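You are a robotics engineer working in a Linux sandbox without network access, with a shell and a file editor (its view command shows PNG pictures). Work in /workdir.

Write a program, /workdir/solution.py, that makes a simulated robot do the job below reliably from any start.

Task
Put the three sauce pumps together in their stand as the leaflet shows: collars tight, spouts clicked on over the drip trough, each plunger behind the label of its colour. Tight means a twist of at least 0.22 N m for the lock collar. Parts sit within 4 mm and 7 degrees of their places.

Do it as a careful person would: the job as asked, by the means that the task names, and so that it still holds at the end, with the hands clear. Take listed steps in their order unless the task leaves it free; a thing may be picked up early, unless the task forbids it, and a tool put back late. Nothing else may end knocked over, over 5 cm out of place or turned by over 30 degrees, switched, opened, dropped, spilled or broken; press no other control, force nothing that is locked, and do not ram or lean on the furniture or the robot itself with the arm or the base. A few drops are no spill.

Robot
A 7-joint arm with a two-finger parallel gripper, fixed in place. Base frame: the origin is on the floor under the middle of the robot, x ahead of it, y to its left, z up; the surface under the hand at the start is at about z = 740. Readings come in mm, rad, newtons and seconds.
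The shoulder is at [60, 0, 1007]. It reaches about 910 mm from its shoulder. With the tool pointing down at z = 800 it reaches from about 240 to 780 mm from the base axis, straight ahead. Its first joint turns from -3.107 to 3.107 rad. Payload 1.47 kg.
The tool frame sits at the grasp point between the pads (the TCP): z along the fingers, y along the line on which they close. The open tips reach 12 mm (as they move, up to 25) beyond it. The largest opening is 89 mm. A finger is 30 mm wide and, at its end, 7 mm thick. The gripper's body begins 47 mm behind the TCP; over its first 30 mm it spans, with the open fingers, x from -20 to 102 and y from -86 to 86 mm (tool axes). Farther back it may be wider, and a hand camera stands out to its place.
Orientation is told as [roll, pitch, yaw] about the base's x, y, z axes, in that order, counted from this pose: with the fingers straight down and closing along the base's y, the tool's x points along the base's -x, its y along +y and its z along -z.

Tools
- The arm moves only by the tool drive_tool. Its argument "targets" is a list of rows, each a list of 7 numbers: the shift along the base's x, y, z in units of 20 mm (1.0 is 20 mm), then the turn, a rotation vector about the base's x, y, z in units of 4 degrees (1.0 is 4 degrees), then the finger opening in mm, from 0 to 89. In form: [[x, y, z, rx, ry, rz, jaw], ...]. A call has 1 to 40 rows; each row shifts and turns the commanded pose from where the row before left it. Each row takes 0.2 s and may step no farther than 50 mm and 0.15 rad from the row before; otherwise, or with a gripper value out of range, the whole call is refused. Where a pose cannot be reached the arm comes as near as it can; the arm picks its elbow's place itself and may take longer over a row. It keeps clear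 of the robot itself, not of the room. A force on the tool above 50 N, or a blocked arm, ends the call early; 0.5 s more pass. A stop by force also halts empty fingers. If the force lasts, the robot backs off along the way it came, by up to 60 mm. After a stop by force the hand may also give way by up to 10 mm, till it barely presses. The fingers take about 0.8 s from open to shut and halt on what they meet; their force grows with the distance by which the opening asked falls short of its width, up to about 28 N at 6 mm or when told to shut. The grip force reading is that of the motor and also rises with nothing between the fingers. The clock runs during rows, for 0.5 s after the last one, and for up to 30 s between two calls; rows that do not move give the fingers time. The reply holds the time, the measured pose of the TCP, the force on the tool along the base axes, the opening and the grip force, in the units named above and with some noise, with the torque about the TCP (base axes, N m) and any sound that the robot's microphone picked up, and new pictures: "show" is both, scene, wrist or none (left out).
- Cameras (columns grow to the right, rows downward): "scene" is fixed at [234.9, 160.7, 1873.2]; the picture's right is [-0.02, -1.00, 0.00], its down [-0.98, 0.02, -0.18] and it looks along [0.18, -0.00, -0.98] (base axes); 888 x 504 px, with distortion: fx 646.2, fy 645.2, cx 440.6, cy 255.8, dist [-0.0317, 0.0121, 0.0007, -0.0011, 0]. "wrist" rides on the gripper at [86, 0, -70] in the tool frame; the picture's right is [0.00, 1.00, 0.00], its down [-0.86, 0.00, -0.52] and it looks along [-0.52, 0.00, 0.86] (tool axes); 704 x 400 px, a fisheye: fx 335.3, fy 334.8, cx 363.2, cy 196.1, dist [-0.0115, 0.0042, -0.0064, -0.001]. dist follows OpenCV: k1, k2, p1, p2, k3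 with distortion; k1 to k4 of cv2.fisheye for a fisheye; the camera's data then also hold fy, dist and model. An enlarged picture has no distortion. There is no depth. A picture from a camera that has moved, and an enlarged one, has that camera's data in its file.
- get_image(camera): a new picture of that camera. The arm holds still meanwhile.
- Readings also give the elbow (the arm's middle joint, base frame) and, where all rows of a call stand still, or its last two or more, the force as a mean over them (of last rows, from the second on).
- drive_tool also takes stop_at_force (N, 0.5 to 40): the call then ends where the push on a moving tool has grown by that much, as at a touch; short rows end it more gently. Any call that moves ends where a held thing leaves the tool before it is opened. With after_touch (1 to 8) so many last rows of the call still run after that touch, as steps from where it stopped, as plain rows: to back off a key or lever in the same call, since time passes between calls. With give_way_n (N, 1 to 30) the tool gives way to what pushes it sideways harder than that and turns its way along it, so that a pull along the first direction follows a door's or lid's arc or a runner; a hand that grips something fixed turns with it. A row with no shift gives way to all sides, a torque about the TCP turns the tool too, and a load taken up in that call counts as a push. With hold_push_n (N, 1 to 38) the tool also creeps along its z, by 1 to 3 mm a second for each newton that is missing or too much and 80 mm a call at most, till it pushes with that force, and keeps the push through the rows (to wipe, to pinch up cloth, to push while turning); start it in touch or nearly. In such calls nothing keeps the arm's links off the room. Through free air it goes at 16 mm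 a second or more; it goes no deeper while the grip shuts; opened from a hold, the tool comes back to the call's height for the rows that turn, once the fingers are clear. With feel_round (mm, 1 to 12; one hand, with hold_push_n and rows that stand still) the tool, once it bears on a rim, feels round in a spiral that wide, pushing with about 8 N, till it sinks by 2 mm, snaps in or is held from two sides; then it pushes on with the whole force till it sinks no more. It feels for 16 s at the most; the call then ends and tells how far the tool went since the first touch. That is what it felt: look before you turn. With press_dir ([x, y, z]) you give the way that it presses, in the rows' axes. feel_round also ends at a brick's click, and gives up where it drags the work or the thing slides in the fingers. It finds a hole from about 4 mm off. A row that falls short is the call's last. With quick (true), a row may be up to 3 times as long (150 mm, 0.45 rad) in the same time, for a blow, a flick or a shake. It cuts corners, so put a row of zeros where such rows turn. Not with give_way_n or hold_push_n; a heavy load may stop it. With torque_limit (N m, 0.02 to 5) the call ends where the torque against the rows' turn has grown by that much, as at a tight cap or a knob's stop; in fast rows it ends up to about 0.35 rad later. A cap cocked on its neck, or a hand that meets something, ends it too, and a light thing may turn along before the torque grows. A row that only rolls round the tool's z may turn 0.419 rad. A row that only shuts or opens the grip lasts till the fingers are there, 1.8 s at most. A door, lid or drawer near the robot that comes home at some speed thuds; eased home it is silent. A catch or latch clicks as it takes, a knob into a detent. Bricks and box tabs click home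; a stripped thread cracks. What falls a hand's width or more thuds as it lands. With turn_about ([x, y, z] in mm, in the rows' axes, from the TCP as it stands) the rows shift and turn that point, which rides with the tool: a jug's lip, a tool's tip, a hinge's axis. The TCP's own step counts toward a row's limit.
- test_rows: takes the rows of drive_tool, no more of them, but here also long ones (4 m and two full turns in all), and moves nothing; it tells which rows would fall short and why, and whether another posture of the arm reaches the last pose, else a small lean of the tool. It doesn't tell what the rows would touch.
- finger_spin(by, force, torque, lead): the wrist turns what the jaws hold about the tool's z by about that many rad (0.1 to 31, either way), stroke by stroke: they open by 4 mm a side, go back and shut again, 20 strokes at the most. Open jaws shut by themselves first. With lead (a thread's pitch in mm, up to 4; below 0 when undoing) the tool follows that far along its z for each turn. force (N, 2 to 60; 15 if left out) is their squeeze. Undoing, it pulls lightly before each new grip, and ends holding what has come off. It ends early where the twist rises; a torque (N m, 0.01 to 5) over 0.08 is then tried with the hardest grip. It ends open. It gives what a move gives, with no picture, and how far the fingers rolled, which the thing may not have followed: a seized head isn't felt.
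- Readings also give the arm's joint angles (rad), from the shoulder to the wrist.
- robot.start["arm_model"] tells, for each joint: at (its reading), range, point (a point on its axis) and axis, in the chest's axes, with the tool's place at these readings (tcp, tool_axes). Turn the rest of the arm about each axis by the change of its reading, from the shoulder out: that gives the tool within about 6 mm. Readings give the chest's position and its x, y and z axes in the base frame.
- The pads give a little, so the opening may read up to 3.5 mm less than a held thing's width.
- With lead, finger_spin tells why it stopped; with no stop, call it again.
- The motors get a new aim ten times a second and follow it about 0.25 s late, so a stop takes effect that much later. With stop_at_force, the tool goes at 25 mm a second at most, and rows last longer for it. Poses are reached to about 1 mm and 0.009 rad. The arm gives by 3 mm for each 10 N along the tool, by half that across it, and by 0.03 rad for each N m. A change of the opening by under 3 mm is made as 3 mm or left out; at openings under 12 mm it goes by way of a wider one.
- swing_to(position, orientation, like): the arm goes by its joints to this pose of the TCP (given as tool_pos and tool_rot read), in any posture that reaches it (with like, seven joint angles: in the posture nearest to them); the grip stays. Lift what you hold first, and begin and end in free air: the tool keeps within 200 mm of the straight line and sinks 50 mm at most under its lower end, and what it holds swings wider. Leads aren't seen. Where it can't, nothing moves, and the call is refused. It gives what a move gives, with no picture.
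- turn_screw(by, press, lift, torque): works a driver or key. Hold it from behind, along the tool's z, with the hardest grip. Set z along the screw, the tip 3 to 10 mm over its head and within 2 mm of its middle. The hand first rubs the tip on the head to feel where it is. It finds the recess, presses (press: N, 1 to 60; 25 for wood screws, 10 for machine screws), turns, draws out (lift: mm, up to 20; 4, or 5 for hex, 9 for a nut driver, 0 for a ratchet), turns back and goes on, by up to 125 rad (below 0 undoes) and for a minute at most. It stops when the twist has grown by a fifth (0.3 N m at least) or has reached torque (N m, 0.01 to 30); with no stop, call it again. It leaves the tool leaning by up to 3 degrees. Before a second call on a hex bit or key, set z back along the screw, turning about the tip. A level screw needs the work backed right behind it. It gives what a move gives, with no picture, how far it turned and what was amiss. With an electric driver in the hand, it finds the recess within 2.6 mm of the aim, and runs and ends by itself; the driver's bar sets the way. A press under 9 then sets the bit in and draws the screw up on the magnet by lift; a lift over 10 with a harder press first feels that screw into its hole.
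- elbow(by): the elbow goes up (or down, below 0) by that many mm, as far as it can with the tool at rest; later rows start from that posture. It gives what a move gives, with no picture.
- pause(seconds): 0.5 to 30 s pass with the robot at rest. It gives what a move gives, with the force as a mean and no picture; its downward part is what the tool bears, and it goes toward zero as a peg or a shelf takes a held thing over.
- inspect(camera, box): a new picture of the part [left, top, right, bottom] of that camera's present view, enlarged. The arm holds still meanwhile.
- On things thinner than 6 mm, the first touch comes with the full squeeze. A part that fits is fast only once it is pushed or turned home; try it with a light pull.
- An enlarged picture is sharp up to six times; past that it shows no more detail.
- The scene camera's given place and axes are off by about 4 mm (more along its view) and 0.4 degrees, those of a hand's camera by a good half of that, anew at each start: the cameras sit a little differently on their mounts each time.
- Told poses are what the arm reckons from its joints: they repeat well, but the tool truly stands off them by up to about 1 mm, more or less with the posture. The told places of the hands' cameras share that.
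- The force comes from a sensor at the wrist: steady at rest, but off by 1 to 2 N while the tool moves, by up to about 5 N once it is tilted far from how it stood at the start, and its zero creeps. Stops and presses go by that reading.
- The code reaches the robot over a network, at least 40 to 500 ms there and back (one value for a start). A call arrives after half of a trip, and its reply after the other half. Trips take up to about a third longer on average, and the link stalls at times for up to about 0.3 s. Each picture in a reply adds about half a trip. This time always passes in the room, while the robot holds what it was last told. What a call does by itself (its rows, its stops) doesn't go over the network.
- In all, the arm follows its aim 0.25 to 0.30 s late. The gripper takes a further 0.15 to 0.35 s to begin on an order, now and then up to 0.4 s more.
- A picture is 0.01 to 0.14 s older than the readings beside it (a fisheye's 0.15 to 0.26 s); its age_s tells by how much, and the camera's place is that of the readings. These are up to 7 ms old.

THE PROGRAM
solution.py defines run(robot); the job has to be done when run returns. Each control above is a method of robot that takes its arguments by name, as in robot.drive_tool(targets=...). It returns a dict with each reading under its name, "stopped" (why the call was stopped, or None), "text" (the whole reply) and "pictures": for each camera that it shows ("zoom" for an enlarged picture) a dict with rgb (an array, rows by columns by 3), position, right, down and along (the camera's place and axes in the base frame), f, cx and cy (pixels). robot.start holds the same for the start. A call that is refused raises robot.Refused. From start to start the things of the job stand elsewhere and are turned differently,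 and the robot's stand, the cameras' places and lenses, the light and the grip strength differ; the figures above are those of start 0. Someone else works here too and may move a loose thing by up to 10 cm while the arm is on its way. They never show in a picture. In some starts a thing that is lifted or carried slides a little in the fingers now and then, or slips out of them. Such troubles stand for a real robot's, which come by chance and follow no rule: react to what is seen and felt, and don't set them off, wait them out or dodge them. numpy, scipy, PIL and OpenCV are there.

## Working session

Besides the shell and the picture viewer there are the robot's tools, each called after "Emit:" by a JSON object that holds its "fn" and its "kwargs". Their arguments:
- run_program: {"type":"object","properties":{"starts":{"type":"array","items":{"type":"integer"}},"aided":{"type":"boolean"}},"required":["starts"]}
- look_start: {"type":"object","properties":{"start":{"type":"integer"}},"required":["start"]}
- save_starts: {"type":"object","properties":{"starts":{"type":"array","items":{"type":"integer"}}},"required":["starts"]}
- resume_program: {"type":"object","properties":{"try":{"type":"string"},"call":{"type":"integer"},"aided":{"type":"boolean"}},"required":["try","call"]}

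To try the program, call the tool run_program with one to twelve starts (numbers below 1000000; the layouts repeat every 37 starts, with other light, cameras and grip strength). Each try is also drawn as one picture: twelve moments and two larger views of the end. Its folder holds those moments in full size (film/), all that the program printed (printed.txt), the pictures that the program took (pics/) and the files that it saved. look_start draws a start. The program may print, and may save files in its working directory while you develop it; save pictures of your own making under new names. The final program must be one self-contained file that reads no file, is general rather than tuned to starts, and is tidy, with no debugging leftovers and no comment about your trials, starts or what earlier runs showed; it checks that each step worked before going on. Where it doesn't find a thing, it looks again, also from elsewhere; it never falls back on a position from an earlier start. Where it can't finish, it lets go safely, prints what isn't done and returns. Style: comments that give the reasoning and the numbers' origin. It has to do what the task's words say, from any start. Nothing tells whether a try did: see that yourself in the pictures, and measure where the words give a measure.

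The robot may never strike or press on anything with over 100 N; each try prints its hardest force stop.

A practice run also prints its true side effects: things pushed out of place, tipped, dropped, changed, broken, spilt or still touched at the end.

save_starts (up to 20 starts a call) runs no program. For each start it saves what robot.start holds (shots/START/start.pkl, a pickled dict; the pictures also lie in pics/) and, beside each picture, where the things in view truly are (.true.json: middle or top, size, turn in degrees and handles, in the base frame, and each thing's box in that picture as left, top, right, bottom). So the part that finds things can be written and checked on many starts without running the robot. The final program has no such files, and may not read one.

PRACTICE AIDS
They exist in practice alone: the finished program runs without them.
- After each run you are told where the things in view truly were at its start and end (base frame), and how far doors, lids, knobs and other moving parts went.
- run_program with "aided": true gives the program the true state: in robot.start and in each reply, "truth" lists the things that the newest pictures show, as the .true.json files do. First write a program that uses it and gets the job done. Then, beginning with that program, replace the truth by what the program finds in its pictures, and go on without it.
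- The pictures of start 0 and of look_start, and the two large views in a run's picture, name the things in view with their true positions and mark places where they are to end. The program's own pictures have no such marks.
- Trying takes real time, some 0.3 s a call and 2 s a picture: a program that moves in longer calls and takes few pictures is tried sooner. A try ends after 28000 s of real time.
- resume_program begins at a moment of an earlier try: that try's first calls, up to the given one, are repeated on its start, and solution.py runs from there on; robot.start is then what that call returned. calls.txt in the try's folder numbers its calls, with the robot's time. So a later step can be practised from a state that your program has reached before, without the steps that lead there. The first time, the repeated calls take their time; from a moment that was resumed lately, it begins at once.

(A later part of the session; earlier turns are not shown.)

```bash
cd /workdir; ls; wc -l src/*.py; ls runs | tail -20; cat tmp/load2.txt | tail -5; head -3 tmp/load2.txt
```

```text
dev
pics
runs
shots
solution.py
src
start0
tmp
  134 src/10_geometry.py
    4 src/15_debug.py
  236 src/20_shapes.py
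  155 src/30_vision.py
  134 src/35_search.py
  187 src/40_world.py
  133 src/50_arm.py
  199 src/55_plan.py
  435 src/60_job.py
 1617 total
004_start24
005_start0
006_start0
007_start0
008_start0
009_start9
010_start9
011_start46
012_start1
012_start16
012_start19
012_start22
012_start3
012_start4
013_start37
013_start40
013_start41
013_start56
013_start59
013_start83
01:12:48 526 0.26 0.19 0.19 2/133 4440
01:13:18 357 0.15 0.17 0.18 2/128 4446
01:13:48 351 0.09 0.15 0.17 2/128 4462
01:14:18 342 0.05 0.14 0.17 2/126 4563
01:14:48 314 0.03 0.12 0.16 2/126 4569
00:34:46 242 0.00 0.00 0.11 4/131 3778
00:35:16 235 0.00 0.00 0.10 2/127 3793
00:35:46 235 0.00 0.00 0.10 2/127 3805
```

```bash
cd /workdir; cat src/10_geometry.py src/15_debug.py src/20_shapes.py
```

```text
import functools
import itertools

import cv2
import numpy as np
from scipy.spatial import ConvexHull
from scipy.spatial.transform import Rotation

# ---------------------------------------------------------------------------------------------
# Geometry. Lengths are in mm, and a pose is a 4 x 4 matrix in the base frame unless said so.
# ---------------------------------------------------------------------------------------------

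X, Y, Z = np.eye(3)
DOWN = np.diag([-1.0, 1.0, -1.0])       # the tool's axes when it reads [0, 0, 0]
inv, norm, rad = np.linalg.inv, np.linalg.norm, np.radians


def unit(v):
    return v / np.maximum(norm(v, axis=-1, keepdims=True), 1e-9)


def turn(axis, degrees=None):
    """Rotation matrix of a rotation vector, or of an axis and an angle in degrees."""
    vector = np.asarray(axis, float) * (1.0 if degrees is None else rad(degrees))
    return cv2.Rodrigues(vector)[0]


def rotvec(R):
    return Rotation.from_matrix(R).as_rotvec()


def swing(a, b):
    """The smallest rotation that takes direction a to direction b."""
    c = np.cross(a, b)
    return turn(unit(c) * np.arctan2(norm(c), np.dot(a, b)))


def angle(a, b):
    return np.degrees(np.arctan2(norm(np.cross(a, b)), np.dot(a, b)))


def pose(p=(0, 0, 0), R=np.eye(3)):
    T = np.eye(4)
    T[:3, :3], T[:3, 3] = R, p
    return T


def nudge(v):
    """Pose of a small shift v[:3] and turn v[3:]."""
    return pose(v[:3], turn(v[3:]))


def shifted(T, d):
    return pose(T[:3, 3] + d, T[:3, :3])


def apply(T, points):
    return np.asarray(points, float) @ T[:3, :3].T + T[:3, 3]


def heading(v):
    return np.degrees(np.arctan2(v[1], v[0]))


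def wrap(degrees):
    return (degrees + 180.0) % 360.0 - 180.0


class Solid:
    """A box, or a cylinder about its own z, for clearances and for what hides what."""

    def __init__(self, T, half, is_round=False):
        self.T, self.half, self.is_round = T, np.asarray(half, float), is_round

    def at(self, T):
        return Solid(T @ self.T, self.half, self.is_round)

    def local(self, points):
        return (points - self.T[:3, 3]) @ self.T[:3, :3]

    def distance(self, points):
        """From the surface to each point; below 0 inside."""
        x, y, z = np.moveaxis(np.abs(self.local(points)), -1, 0)
        if self.is_round:
            beyond = np.hypot(x, y) - self.half[0], z - self.half[2]
        else:
            beyond = x - self.half[0], y - self.half[1], z - self.half[2]
        return (np.sqrt(sum(np.maximum(d, 0) ** 2 for d in beyond))
                + np.minimum(functools.reduce(np.maximum, beyond), 0))

    def skin(self, step=12.0):
        """Points on the surface, about that far apart."""
        ticks = [np.linspace(-h, h, 2 + int(2 * h / step)) for h in self.half]
        if self.is_round:
            points = [(self.half[0] * np.cos(a), self.half[0] * np.sin(a), z)
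                      for a in rad(np.arange(0, 360, 30)) for z in ticks[2]]
        else:
            points = np.array(list(itertools.product(*ticks)))
            points = points[(np.abs(points) > self.half - 1e-6).any(1)]
        return apply(self.T, points)

    def hides(self, points, eye, grow):
        """Which of the points lie behind this solid, grown by that much, as seen from the eye."""
        o = self.local(eye)
        d = self.local(points) - o
        d[np.abs(d) < 1e-9] = 1e-9
        half = np.maximum(self.half + grow, 0.05)
        a, b = (-half - o) / d, (half - o) / d
        first = functools.reduce(np.maximum, np.minimum(a, b).T)
        last = functools.reduce(np.minimum, np.maximum(a, b).T)
        if self.is_round:
            dd, od = (d[:, :2] ** 2).sum(1), d[:, :2] @ o[:2]
            square = od ** 2 - dd * (o[:2] @ o[:2] - half[0] ** 2)
            root = np.sqrt(np.maximum(square, 0))
            first = np.maximum(first, (-od - root) / dd)
            last = np.minimum(last, (-od + root) / dd)
        return (first < last) & (first < 1) & (last > 0)


def box(x, y, z):
    """Solid between the given (low, high) bounds."""
    low, high = np.array([x, y, z], float).T
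    return Solid(pose((low + high) / 2), np.abs(high - low) / 2)


def cylinder(a, b, radius):
    a, b = np.asarray(a, float), np.asarray(b, float)
    return Solid(pose((a + b) / 2, swing(Z, unit(b - a))), (radius, radius, norm(b - a) / 2), True)


def distance(solids, points):
    return functools.reduce(np.minimum, (s.distance(points) for s in solids),
                            np.full(points.shape[:-1], 1e4))

import pickle, time #DBG
LOG = {"on": True, "looks": [], "t": 0.0, "n": 0} #DBG
def log(*items): #DBG
    if LOG["on"]: print("[%.0f p%d]" % (LOG["t"], LOG["n"]), *[np.round(x, 1).tolist() if isinstance(x, np.ndarray) else round(float(x), 2) if isinstance(x, (float, np.floating)) else x for x in items], file=open("log.txt", "a") if LOG["on"] is True else None, flush=True) #DBG

# ---------------------------------------------------------------------------------------------
# The parts, measured on enlarged pictures. Each has its origin in the middle of its foot, z up
# and x toward the back of the stand, as it will sit there.
# ---------------------------------------------------------------------------------------------

def line(a, b, sign=0, step=2.5):
    """Edge points: place, direction, and sign (1: brighter on the left, seen from above)."""
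    a, b = np.asarray(a, float), np.asarray(b, float)
    n = max(1, round(norm(b - a) / step))
    places = a + (np.arange(n)[:, None] + 0.5) / n * (b - a)
    return np.column_stack([places, np.tile([*unit(b - a), sign], (n, 1))])


def ring(radius, z, x=0.0, y=0.0, sign=0, step=2.0, arc=(0, 360)):
    n = max(2, round(rad(arc[1] - arc[0]) * radius / step))
    a = rad(arc[0] + (np.arange(n) + 0.5) / n * (arc[1] - arc[0]))
    c, s, one = np.cos(a), np.sin(a), np.ones(n)
    return np.column_stack([x + radius * c, y + radius * s, z * one, -s, c, 0 * one, sign * one])


def outline(length, width, z, corner=0.0, x=0.0, y=0.0, sign=0, step=2.5):
    """A level rectangle with rounded corners; sign 1 means that it is brighter inside."""
    edges = []
    for k, (a, b) in enumerate([(length / 2, width / 2), (width / 2, length / 2)] * 2):
        side = line((a, corner - b, z), (a, b - corner, z), sign, step)
        if corner:
            side = np.vstack([side, ring(corner, z, a - corner, b - corner, sign, step, (0, 90))])
        R = turn(Z, 90 * k)
        edges.append(np.column_stack([side[:, :3] @ R.T + [x, y, 0], side[:, 3:6] @ R.T, side[:, 6]]))
    return np.vstack(edges)


def uprights(length, width, z, x=0.0, step=2.0):
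    return np.vstack([line((x + i * length / 2, j * width / 2, z[0]),
                           (x + i * length / 2, j * width / 2, z[1]), step=step)
                      for i in (-1, 1) for j in (-1, 1)])


def rod(a, b, radius, far_radius=None):
    """Points along a round piece: place, direction, radius, and how the radius grows."""
    points = line(a, b, step=2.0 if far_radius is None else 0.8)[:, :6]
    slope = 0.0 if far_radius is None else (far_radius - radius) / norm(np.subtract(b, a))
    radii = radius + slope * norm(points[:, :3] - a, axis=1)
    return np.column_stack([points, radii, slope + 0 * radii])


def spots(x, y, z):
    return np.array(list(itertools.product(*map(np.atleast_1d, (x, y, z)))), float)


class Shape:
    """What a thing looks like and what room it takes.

    edges: its fixed edges. fine: those that show only from near. skyline: those that show only
    against the background. rods: round pieces, whose outline depends on the viewpoint. tone, paint:
    its colour, and points that show it. period: the turn about its z after which it looks the same
    (0 if round). fallen: the other ways in which it can come to rest.
    """

    def __init__(self, name, solids, edges, tone, paint, fine=(), skyline=(), rods=(), period=360,
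                 fallen=()):
        self.name, self.solids = name, solids
        self.edges, self.fine, self.skyline = (np.vstack([np.zeros((0, 7)), *e])
                                               for e in (edges, fine, skyline))
        self.tone, self.paint, self.period = tone, paint, period
        self.rods = np.vstack([np.zeros((0, 8)), *(rod(*r) for r in rods)])
        self.skin = np.vstack([s.skin() for s in solids])
        self.middle = (self.skin.min(0) + self.skin.max(0)) / 2
        self.radius = norm(self.skin - self.middle, axis=1).max()
        # Each rest is a pose that has the middle over the origin and the lowest point at z = 0.
        self.rests = [pose((*(-R @ self.middle)[:2], -(self.skin @ R[2]).min()), R)
                      for R in [np.eye(3), *fallen]]
        self.likes = np.array([pose(R=turn(Z, a)) for a in range(0, 360, period or 15)])

    def at(self, T):
        return [s.at(T) for s in self.solids]

    def edges_from(self, eye, near=False):
        axis, along, radius, slope = np.split(self.rods, [3, 6, 7], axis=1)
        ahead = ((eye - axis) * along).sum(1, keepdims=True)
        out = eye - axis - ahead * along
        cos = np.clip((radius + slope * ahead) / (norm(out, axis=1, keepdims=True) + 1e-9), -1, 1)
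        toward, aside = unit(out) * cos, np.cross(along, unit(out)) * np.sqrt(1 - cos ** 2)
        outlines = [np.column_stack([axis + radius * side, unit(along + slope * side), 0 * radius])
                    [np.abs(cos[:, 0]) < 0.9] for side in (toward - aside, toward + aside)]
        beyond = np.cross(self.skyline[:, 3:6], eye - self.skyline[:, :3])[:, 2] > 0
        edges = np.vstack([self.edges, self.fine[:None if near else 0], self.skyline[beyond], *outlines])
        return edges[:, :3], edges[:, 3:6], edges[:, 6]


TABLE, MAT = 740.0, 8.0                 # the table's height and the thickness of its two mats
PITCH = 90.0                            # between the stand's three bays
BAYS = (PITCH, 0.0, -PITCH)
LABELS = [spots([-39.6, -31.4], y + np.linspace(-33, 33, 6), 38) for y in BAYS]
STAND = Shape(
    "stand",
    [box((-113, 113), (-140, 140), (0, 10)), box((-41.5, 111.5), (-134.5, 134.5), (0, 38))],
    [outline(11, 76, 38, x=-35.5, y=y) for y in BAYS]
    + [outline(153, 269, 38, x=35)] + [outline(129.4, 64.4, 38, x=35, y=y) for y in BAYS],
    "coloured", np.vstack(LABELS))
TROUGH = Shape(
    "drip trough",
    [box((-20, 20), (-125, 125), (0, 20))],
    [outline(40, 250, 0, 5, sign=-1)],
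    "dark", spots([-13, 13], [-120, -112, -60, 0, 60, 112, 120], 15), period=180,
    skyline=[outline(40, 250, 19.7, 5, sign=-1)],
    fine=[outline(39.4, 249.4, 20, 5, sign=1)]
    + [line((-12, y + 2.1 * k, 20), (12, y + 2.1 * k, 20), -k, step=8)          # the slats
       for y in 8.08 * (np.arange(30) - 14.5) for k in (-1, 1)],
    fallen=[turn(Y, 90), turn(Y, 180)])
JAR = Shape(
    "jar",
    [box((-60, 60), (y - 1.25, y + 1.25), (0, 110)) for y in (-26.75, 26.75)]
    + [box((x - 1.25, x + 1.25), (-28, 28), (0, 110)) for x in (-58.75, 58.75)]
    + [box((-60, 60), (-28, 28), (0, 3))],
    [outline(120, 56, 110, 7, sign=1), outline(115, 51, 110, 4.5, sign=-1), outline(120, 56, 0, 7)],
    "pale", spots([-48, -16, 16, 48], [-18, 18], [15, 100]), period=180,
    rods=[((x, y, 4), (x, y, 106), 7) for x in (-53, 53) for y in (-21, 21)],
    fallen=[turn(X, 90), turn(Y, 90), turn(X, 180)])
NECK, PORT = 18.0, -40.0                # where they are along the lid
LID = Shape(
    "lid",
    [box((-62, 62), (-30, 30), (8, 16)), box((-57, 57), (-25, 25), (0, 8)),
     cylinder((NECK, 0, 16), (NECK, 0, 27), 16), box((PORT - 5, PORT + 5), (-5, 5), (16, 25))],
    [ring(15.7, 27, NECK, sign=1), ring(13.4, 27, NECK, sign=-1), outline(124, 60, 8.7, 8, sign=-1),
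     outline(10, 10, 16, x=PORT, sign=-1, step=1.5), ring(13, 0, NECK)],
    "dark", spots([-55, -25, 0, 25, 55], [-24, 24], 12),
    skyline=[outline(124, 60, 15.3, 8, sign=-1)],
    fine=[outline(122.6, 58.6, 16, 7.3, sign=1), outline(10, 10, 24, x=PORT, step=1.5),
          uprights(10, 10, (16.5, 23.5), PORT, 1.5)],
    fallen=[turn(Y, 182)])
BARREL = Shape(
    "barrel",
    [cylinder((0, 0, 22), (0, 0, 129), 12), cylinder((0, 0, 113), (0, 0, 116), 16),
     cylinder((0, 0, 17), (0, 0, 22), 8), cylinder((0, 0, 0), (0, 0, 17), 4.3)],
    [ring(12, 129, step=1.5), ring(7.2, 129, sign=-1, step=1.2), ring(16, 116), ring(16, 113, step=3),
     ring(4.3, 0, step=0.8)],
    "pale", np.vstack([ring(10, 127, step=7)[:, :3], ring(8, 100, step=12)[:, :3]]), period=0,
    rods=[((0, 0, 24), (0, 0, 112), 12), ((0, 0, 117), (0, 0, 128), 12), ((0, 0, 1), (0, 0, 11), 4.3),
          ((0, 0, 13), (0, 0, 21.5), 5, 11.3)],
    fallen=[turn(Y, 87.5)])
COLLAR = Shape(
    "collar",
    [cylinder((0, 0, 0), (0, 0, 16), 22.8)],
    [ring(22.3, 16), ring(13.2, 16, step=1.0), ring(22.3, 0)],
    "pale", ring(18, 15, step=8)[:, :3], period=0, rods=[((0, 0, 1), (0, 0, 15), 22.5)],
    fallen=[turn(Y, 90), turn(Y, 180)])
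SPOUT = Shape(
    "spout",
    [box((-10, 10), (-10, 10), (0, 28)), cylinder((0, 0, 28), (0, 0, 52), 5),
     cylinder((-2, 0, 54), (-72, 0, 54), 5), cylinder((-74, 0, 38), (-74, 0, 52), 5)],
    [outline(20, 20, 28, step=1.3), outline(20, 20, 0), uprights(20, 20, (1, 27))],
    "pale", np.vstack([spots([-7, 7], [-7, 7], [8, 25]), spots([-15, -30, -45, -60], 0, 54)]),
    rods=[((0, 0, 30), (0, 0, 42), 5), ((-12, 0, 54), (-62, 0, 54), 5),
          ((-74, 0, 38), (-74, 0, 43), 5)],
    fallen=[turn(X, 93), turn(X, -93)])
PLUNGER = Shape(
    "plunger",
    [cylinder((0, 0, 80), (0, 0, 91), 17), cylinder((0, 0, 50), (0, 0, 80), 9.7),
     cylinder((0, 0, 0), (0, 0, 50), 6.5)],
    [ring(16.8, 90, step=1.5), ring(16.8, 80, step=1.5), ring(6.4, 0, step=1.0)],
    "coloured", np.vstack([ring(12, 86, step=8)[:, :3], ring(5, 86, step=8)[:, :3]]), period=0,
    rods=[((0, 0, 2), (0, 0, 48), 6.4), ((0, 0, 80), (0, 0, 90), 16.8)], fallen=[turn(Y, 82.5)])

# Things that are only in the way: two mats, one of them with holders, the leaflet and a basket.
HOLDERS = [(x, y, r, top) for x, r, top in ((122, 15.5, 59), (68, 10.5, 43)) for y in (101, 39, -23)]
TRAY = Shape(
    "tray",
    [box((-150, 150), (-129, 129), (0, MAT))]
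    + [cylinder((x, y, MAT), (x, y, top), r) for x, y, r, top in HOLDERS],
    [outline(299, 258, MAT, sign=-1)] + [ring(r, top, x, y) for x, y, r, top in HOLDERS],
    "teal", spots(np.linspace(-140, 140, 5), [-66, 8, 70, 122], MAT))
PLAIN_MAT = Shape(
    "mat",
    [box((-149, 149), (-130, 130), (0, MAT))],
    [outline(298, 260, MAT, sign=-1)],
    "teal", spots(np.linspace(-140, 140, 7), np.linspace(-122, 122, 7), MAT), period=180)
LEAN = turn(Y, 30)
LEAFLET = Shape(
    "leaflet",
    [box((0, 4), (-210, 210), (0, 310)).at(pose(R=LEAN)), box((0, 185), (-210, 210), (0, 4)),
     box((90, 170), (-170, 170), (0, 160))],
    [line(LEAN @ (0, -201, z), LEAN @ (0, 201, z), step=5) for z in (16, 102.5, 189.5)]
    + [line(LEAN @ (0, y, z - 2), LEAN @ (0, y, z + 2), step=1)
       for y in (-201, -100.5, 0, 100.5, 201) for z in (40, 75, 125, 165) if z > 100 or y % 201 == 0],
    "pale", spots(0, np.linspace(-190, 190, 7), [12, 100]) @ LEAN.T)
BASKET = Shape(
    "basket",
    [box((-145, 145), (-110, 110), (0, 88))],
    [outline(288, 218, 88, 20, sign=1, step=4), outline(280, 210, 88, 16, sign=-1, step=4)],
    "pale", outline(284, 214, 88, 18, step=50)[:, :3], period=180)


# ---------------------------------------------------------------------------------------------
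# The hand, in the tool frame.
# ---------------------------------------------------------------------------------------------

OPEN = 89.0
CAMERA = pose((86, 0, -70), np.array([[0, -0.856, -0.517], [1, 0, 0], [0, -0.517, 0.856]]))


def tip(jaw):
    """How far the finger tips reach beyond the TCP. They swing on links of 55 mm, which gives
    the stated 12 mm when open and 25 mm at the most."""
    return np.sqrt(55.0 ** 2 - (jaw / 2 - 9.0) ** 2) - 30.0


def hand_solids(jaw):
    """What the hand hides from its own camera."""
    end, solids = tip(jaw), [box((-22, 22), (-52, 52), (-150, -45))]
    for side in (-1, 1):
        solids += [box((-15, 15), (side * jaw / 2, side * (jaw / 2 + 7)), (end - 40, end)),
                   box((-10, 10), (side * jaw / 2, side * (jaw / 2 + 14)), (end - 40, end - 14)),
                   box((-16, 16), (side * (jaw / 2 - 8), side * (jaw / 2 + 34)), (end - 80, end - 40))]
    return solids


def hand_balls(jaw):
    """The hand and wrist as balls (x, y, z, radius); the first FINGER_BALLS are the fingers."""
    end, half = tip(jaw), jaw / 2
    fingers = [(x, half + 3.5, end - z, 3.5) for x in (-11.5, -4, 4, 11.5)
               for z in (3.5, 11, 19, 27, 35)]
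    fingers += [(x, half + 9.5, end - z, 4) for x in (-6, 6) for z in (19, 27, 35)]
    links = [(x, half + y, end - z, 8) for x in (-8, 8)
             for y, z in ((10, 47), (18, 57), (26, 67), (33, 80), (0, 56))]
    body = [(0, y, -67, 20) for y in (-33, -16, 0, 16, 33)]
    body += [(0, y, z, r) for y in (-22, 22) for z, r in ((-90, 30), (-115, 36))]
    body += [(0, 0, z, 48) for z in (-150, -185, -220, -255)]
    body += [(86, 0, -70, 23), (68, 0, -92, 10), (54, 0, -106, 10)]
    both = np.array([1, -1, 1, 1])
    return np.vstack([fingers, fingers * both, links, links * both, body])


FINGER_BALLS = 52
```

```bash
cd /workdir; cat src/30_vision.py src/35_search.py
```

```text
# ---------------------------------------------------------------------------------------------
# Vision: pictures, and the fitting of a shape's edges to them.
# ---------------------------------------------------------------------------------------------

class View:
    """One picture of the hand camera. `fix` corrects the camera's told place on its mount."""

    def __init__(self, picture, fix, tool=None, jaw=None):
        axes = np.column_stack([picture[k] for k in ("right", "down", "along")])
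        self.told = pose(picture["position"], Rotation.from_matrix(axes).as_matrix())
        self.camera = self.told @ fix
        self.tool, self.jaw = tool, jaw
        self.focal = np.array([picture["f"], picture.get("fy", picture["f"])])
        self.centre = np.array([picture["cx"], picture["cy"]]) - 0.5    # to pixel centres
        self.fisheye = np.array(picture["dist"]) if picture.get("model") == "fisheye" else None
        self.rgb = cv2.GaussianBlur(np.asarray(picture["rgb"], np.float32), (0, 0), 0.8)
        self.hand = [] if tool is None else [s.at(tool) for s in hand_solids(jaw)]

    @property
    def eye(self):
        return self.camera[:3, 3]

    def project(self, points, camera=None):
        camera = self.camera if camera is None else camera
        p = (points - camera[:3, 3]) @ camera[:3, :3]
        if self.fisheye is None:
            return p[..., :2] / np.maximum(p[..., 2:], 1.0) * self.focal + self.centre
        r = norm(p[..., :2], axis=-1, keepdims=True) + 1e-9
        t = np.minimum(np.arctan2(r, p[..., 2:]), 1.3)
        t = t * (1 + sum(k * t ** (2 * i + 2) for i, k in enumerate(self.fisheye)))
        return p[..., :2] / r * t * self.focal + self.centre

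    def within(self, pixels, border=4):
        height, width = self.rgb.shape[:2]
        return ((pixels > border) & (pixels < [width - 1 - border, height - 1 - border])).all(-1)

    def shows(self, points, own=(), others=()):
        """Which points are in the picture and not hidden. A part's own solids are shrunk so that
        they spare its edges; the others are grown, as their outlines would pass for its edges."""
        seen = self.within(self.project(points))
        for solids, grow in ((own, -0.7), (self.hand, 1.0), (others, 0.7)):
            for s in solids:
                seen &= ~s.hides(points, self.eye, grow)
        return seen

    def sample(self, image, pixels):
        flat = pixels.astype(np.float32).reshape(-1, pixels.shape[-2], 2)
        values = cv2.remap(image, flat[..., 0], flat[..., 1], cv2.INTER_LINEAR,
                           borderMode=cv2.BORDER_REPLICATE)
        return values.reshape(pixels.shape[:-1] + image.shape[2:])


class Traces:
    """The edges that a picture has across each visible edge point of a shape, within `reach`."""

    def __init__(self, view, camera, shape, T, reach, others):
        self.view = view
        eye = apply(inv(T), view.eye)
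        points, along, signs = shape.edges_from(eye, view.focal[0] / norm(eye - shape.middle) > 1.6)
        world = apply(T, points)
        seen = view.shows(world, shape.at(T), others)
        self.pixels = view.project(world, camera)
        step = view.project(apply(T, points + along), camera) - self.pixels
        self.scale = view.focal[0] / norm(world - view.eye, axis=1)       # pixels in a mm
        seen &= norm(step, axis=1) > 0.25 * self.scale                    # not seen end-on
        self.points, self.pixels, self.scale = points[seen], self.pixels[seen], self.scale[seen]
        self.count = len(self.points)
        if not self.count:
            return
        step, signs = step[seen], signs[seen] * (eye[2] > self.points[:, 2])
        self.normal = unit(step) @ [[0, -1], [1, 0]]
        n = int(np.ceil(reach * np.median(self.scale) / 0.7)) + 3
        across = np.arange(-n, n + 1) * 0.7
        lines = self.pixels[:, None] + across[:, None] * self.normal[:, None]
        profile = np.mean([view.sample(view.rgb, lines + k * step[:, None])
                           for k in (-0.9, -0.3, 0.3, 0.9)], axis=0)
        slope = (profile[:, 2:] - profile[:, :-2]) / 1.4
        size = norm(slope, axis=-1)
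        before, here, after = size[:, :-2], size[:, 1:-1], size[:, 2:]
        peak = (here > before) & (here >= after)
        peak &= signs[:, None] * slope[:, 1:-1].sum(-1) >= 0
        bend = np.minimum(before - 2 * here + after, -1e-9)
        offsets = across[2:-2] + 0.7 * np.clip(0.5 * (before - after) / bend, -0.5, 0.5)
        # As a share of the brightness an edge is as strong on the black lid as on the white jar.
        # Grain gives slopes of about 0.005 a pixel and a plain edge 0.05 or more.
        contrast = here / (profile[:, 2:-2].mean(-1) + 25.0)
        strength = peak * contrast ** 2 / (contrast ** 2 + 0.025 ** 2)
        best = np.argsort(-strength, axis=1)[:, :8]
        self.offsets = np.take_along_axis(offsets, best, 1) / self.scale[:, None]
        self.strength = np.take_along_axis(strength, best, 1)

    def shift(self, T, camera):
        """How far (mm) each point would move across its edge."""
        moved = self.view.project(apply(T, self.points), camera) - self.pixels
        return (moved * self.normal).sum(1) / self.scale

    def nearest(self, shift, spread):
        """For each point so moved: how far off its likeliest edge lies, and how far to trust it."""
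        gaps = self.offsets - shift[:, None]
        spread = np.maximum(spread, 0.8 / self.scale)[:, None]
        trust = self.strength * np.exp(-0.5 * (gaps / spread) ** 2)
        best = np.arange(self.count), trust.argmax(1)
        return gaps[best], trust[best]


def fit(shape, T, views, slack, reach=3.0, others=(), frame=None, sway=0.0, mount=None):
    """Move pose T till the shape's edges lie on those of the pictures; gives (pose, support).

    slack: how far T may be off (3 shifts in mm, 3 turns in degrees) along the axes of `frame`,
    by default the base's axes at the shape's middle. sway: how far (degrees) each picture may be
    off on its own, as the arm's errors differ with its posture. mount: the slack of the camera on
    its mount; the views' cameras are then corrected too. Support is the share of the visible edge
    that the pictures bear out.
    """
    frame = pose(apply(T, shape.middle)) if frame is None else frame
    local = inv(frame) @ T
    slack = np.vstack([slack, np.zeros(6) if mount is None else mount]
                      + [(0, 0, 0, sway, sway, 0)] * len(views)) * [1, 1, 1, *rad([1] * 3)]
    free = slack > 0
    steps = np.eye(slack.size)[free.ravel()].reshape(-1, *slack.shape)
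    prior, v = np.diag(slack[free] ** -2.0), np.zeros(slack.shape)

    def placed(v):
        return frame @ nudge(v[0]) @ local

    def camera(v, k):
        return views[k].camera @ nudge(v[1] + v[2 + k])

    for spreads in ([reach, reach * 0.7, reach * 0.5], [min(reach * 0.4, 1.2), 0.8, 0.6],
                    [0.5, 0.4, 0.3]):
        traces = []
        for k, view in enumerate(views):
            t = Traces(view, camera(v, k), shape, placed(v), 2.2 * spreads[0], others)
            if t.count:
                traces.append((t, np.column_stack([
                    t.shift(placed(v + d * 1e-4), camera(v + d * 1e-4, k)) / 1e-4
                    if d[[0, 1, 2 + k]].any() else np.zeros(t.count) for d in steps])))
        if sum(t.count for t, _ in traces) < 12:
            return T, 0.0
        change = np.zeros(len(steps))
        for spread in np.repeat(spreads, 3):
            H, g = prior, -prior @ (v[free] + change)
            for t, J in traces:
                gaps, trust = t.nearest(J @ change, spread)
                # Neighbouring points err alike, so a picture counts as 40 measurements of 0.3 mm.
                w = trust * 40.0 / max(t.count, 60) / max(0.3, spread, 0.6 / t.scale.mean()) ** 2
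                H, g = H + (J.T * w) @ J, g + (J.T * w) @ gaps
            change += np.linalg.solve(H, g)
        v[free] += change
    if mount is not None:
        for view in views:
            view.camera = view.camera @ nudge(v[1])
    return placed(v), float(np.concatenate([t.nearest(J @ change, 0.6)[1] for t, J in traces]).mean())


# ---------------------------------------------------------------------------------------------
# Finding things: their colours, and a search for their outlines in a picture from above.
# ---------------------------------------------------------------------------------------------

def table_white(views):
    """The table's colour, which tells the light's brightness and cast: it is most of what is
    bright and nearly grey."""
    rgb = np.concatenate([view.rgb[::8, ::8].reshape(-1, 3) for view in views])
    rgb = rgb[(np.ptp(rgb, axis=1) < 0.3 * rgb.max(1)) & (rgb.max(1) < 253)]
    return np.median(rgb[rgb[:, 1] >= 0.75 * np.percentile(rgb[:, 1], 90)], axis=0)


def has_tone(rgb, tone):
    """For colours relative to the table's. The mats have half as much red as green, and even the
    brown knob has 1.5 times as much red as blue; the lids are a third as bright as the table."""
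    r, g, b = np.moveaxis(rgb + 0.04, -1, 0)
    teal, coloured = g > 1.3 * r, r > 1.3 * b
    grey = ~teal & ~coloured
    return {"teal": teal, "coloured": coloured & (r > 0.2),
            "dark": grey & (g < 0.6), "pale": grey & (g > 0.3)}[tone]


def colour_name(rgb):
    """Red has little green or blue, yellow much green and little blue, brown some of both."""
    r, g, b = np.median(rgb, axis=0)
    known = {"red": (0.25, 0.25), "yellow": (0.8, 0.25), "brown": (0.62, 0.5)}
    return min(known, key=lambda name: norm(np.array([g, b]) / r - known[name]))


def total(maps):
    """Sum of maps that go up to 10: 25 of them fit in a byte, which adds up fastest."""
    return sum(functools.reduce(np.add, maps[k:k + 25]).astype(np.float32)
               for k in range(0, len(maps), 25))


class Chart:
    """A picture laid flat on the table, about a point, as maps of edges by direction and of tones.
    What is higher up looks the same there, only enlarged about the point under the camera."""

    BINS, UNSEEN = 24, 5

    def __init__(self, view, white, centre, radius):
        self.view, self.eye = view, view.eye
        self.cell = max(0.8, (self.eye[2] - TABLE) / view.focal[0])
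        ticks = np.arange(-radius, radius, self.cell)
        self.corner, self.size = np.asarray(centre[:2]) - radius, 2 * radius
        grid = np.dstack(np.broadcast_arrays(centre[0] + ticks, centre[1] + ticks[:, None], TABLE))
        pixels = view.project(grid)
        self.coarse = grid[2::5, 2::5].copy()
        rgb = view.sample(view.rgb, pixels)
        self.rgb, log = rgb / white.astype(np.float32), np.log(rgb + 25.0)
        dx, dy = (cv2.Sobel(log, -1, *order, scale=1 / 8) for order in ((1, 0), (0, 1)))
        xx, yy, xy = (dx * dx).sum(2), (dy * dy).sum(2), (dx * dy).sum(2)
        across = 0.5 * np.arctan2(2 * xy, xx - yy)
        across += np.pi * (np.cos(across) * dx.sum(2) + np.sin(across) * dy.sum(2) < 0)
        self.across, self.strength = across, (xx + yy) / (xx + yy + 0.02 ** 2)
        self.seen, self.maps = None, {}

    def map(self, key):
        """How well each place suits a tone, or an edge (direction, signed or not), from 0 to 10."""
        if key not in self.maps:
            if isinstance(key, str):
                image = has_tone(self.rgb, key)
            else:
                cos = np.cos(self.across - np.float32(key[0] * 2 * np.pi / self.BINS))
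                image = self.strength * np.square(np.square(np.maximum(cos, 0) if key[1] else cos)) ** 2
            self.maps[key] = np.where(self.seen, 10.4 * image, self.UNSEEN).astype(np.uint8)
        return self.maps[key]

    def layer(self, key, z, cell, border):
        """That map for things at height z, on a grid of this cell with a border round it."""
        image = self.map(key)
        gain = (self.eye[2] - TABLE) / (self.eye[2] - z)
        if not isinstance(key, str):
            image = cv2.dilate(image, np.ones((1 + 2 * round(0.6 * cell / self.cell),) * 2, np.uint8))
        start = self.eye[:2] + (self.corner - border * cell - self.eye[:2]) * gain - self.corner
        M = np.column_stack([np.eye(2) * cell * gain, start]) / self.cell
        size = int(self.size / cell) + 2 * border
        return cv2.warpAffine(image, M, (size, size), borderValue=self.UNSEEN,
                              flags=cv2.INTER_LINEAR | cv2.WARP_INVERSE_MAP)

    def search(self, shape, rests, level, known, most):
        """The likeliest poses of the shape at each rest on a surface at this level, with scores.
        What the known solids cover is blanked, so that their edges are not found a second time."""
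        seen = self.view.shows(self.coarse.reshape(-1, 3), others=known).astype(np.uint8)
        self.seen = cv2.resize(seen.reshape(self.coarse.shape[:2]), self.across.shape) > 0
        found = [lead for rest in rests for lead in self.slide(shape, shifted(rest, level * Z), most)]
        self.maps.clear()
        return found

    def slide(self, shape, T, most):
        """Try the shape in pose T at every place and turn."""
        above = np.array([0.0, 0.0, 1e5])
        points, along, signs = shape.edges_from(apply(inv(T), above))
        points, along, signs = apply(T, points), along @ T[:3, :3].T, signs * (T[2, 2] > 0.9)
        # An upright edge has no direction of its own when seen from above.
        keep = (np.abs(along[:, 2]) < 0.9) & ~np.any(
            [s.hides(points, above, -0.7) for s in shape.at(T)], axis=0)
        across = np.arctan2(along[:, 1], along[:, 0]) + np.where(signs < 0, -1, 1) * np.pi / 2
        # Take up to 80 points, and more of the rare directions: short ends tell as much as long sides.
        kind = np.round(across * 8 / np.pi).astype(int) % 8
        share = np.cumsum(keep / np.sqrt(np.bincount(kind, keep)[kind] + 1))
        keep = np.unique(np.searchsorted(share, np.linspace(0.005, 0.995, 80) * share[-1]))
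        across = across[keep]
        points = np.vstack([points[keep], apply(T, shape.paint)])
        reach = norm(points[:, :2], axis=1).max()
        cell = np.clip(reach / 35, 1.5, 2.5)
        border, size = int(reach / cell) + 2, int(self.size / cell)
        period = shape.period if abs(T[2, 2]) > 0.9 else 360
        yaws = np.arange(0, max(period, 1), np.degrees(1.6 * cell / reach))
        layers, best, best_yaw = {}, *np.zeros((2, size, size), np.float32)
        heights = (np.round(points[:, 2] / 4) * 4).tolist()
        for yaw in yaws:
            cells = np.round(points @ turn(Z, yaw).T[:, :2] / cell).astype(int) + border
            bins = np.round((across + rad(yaw)) * self.BINS / 2 / np.pi).astype(int)
            keys = [(k % self.BINS, True) if sign else (k % (self.BINS // 2), False)
                    for k, sign in zip(bins.tolist(), signs[keep])] + [shape.tone] * len(shape.paint)
            pieces = []
            for key, (i, j), z in zip(keys, cells.tolist(), heights):
                if (key, z) not in layers:
                    layers[key, z] = self.layer(key, z, cell, border)
                pieces.append(layers[key, z][j:j + size, i:i + size])
            score = total(pieces[:len(keep)]) * total(pieces[len(keep):])
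            best_yaw[score > best] = yaw
            np.maximum(best, score, out=best)
        best /= 100 * len(keep) * len(shape.paint)
        found = []
        while len(found) < most and best.max() > 0.31:
            j, i = np.unravel_index(best.argmax(), best.shape)
            place = (*(self.corner + cell * np.array([i, j])), 0)
            found.append((best[j, i], pose(place, turn(Z, best_yaw[j, i])) @ T))
            cv2.circle(best, (int(i), int(j)), int(max(15, reach / 4) / cell), 0, -1)
        return found
```

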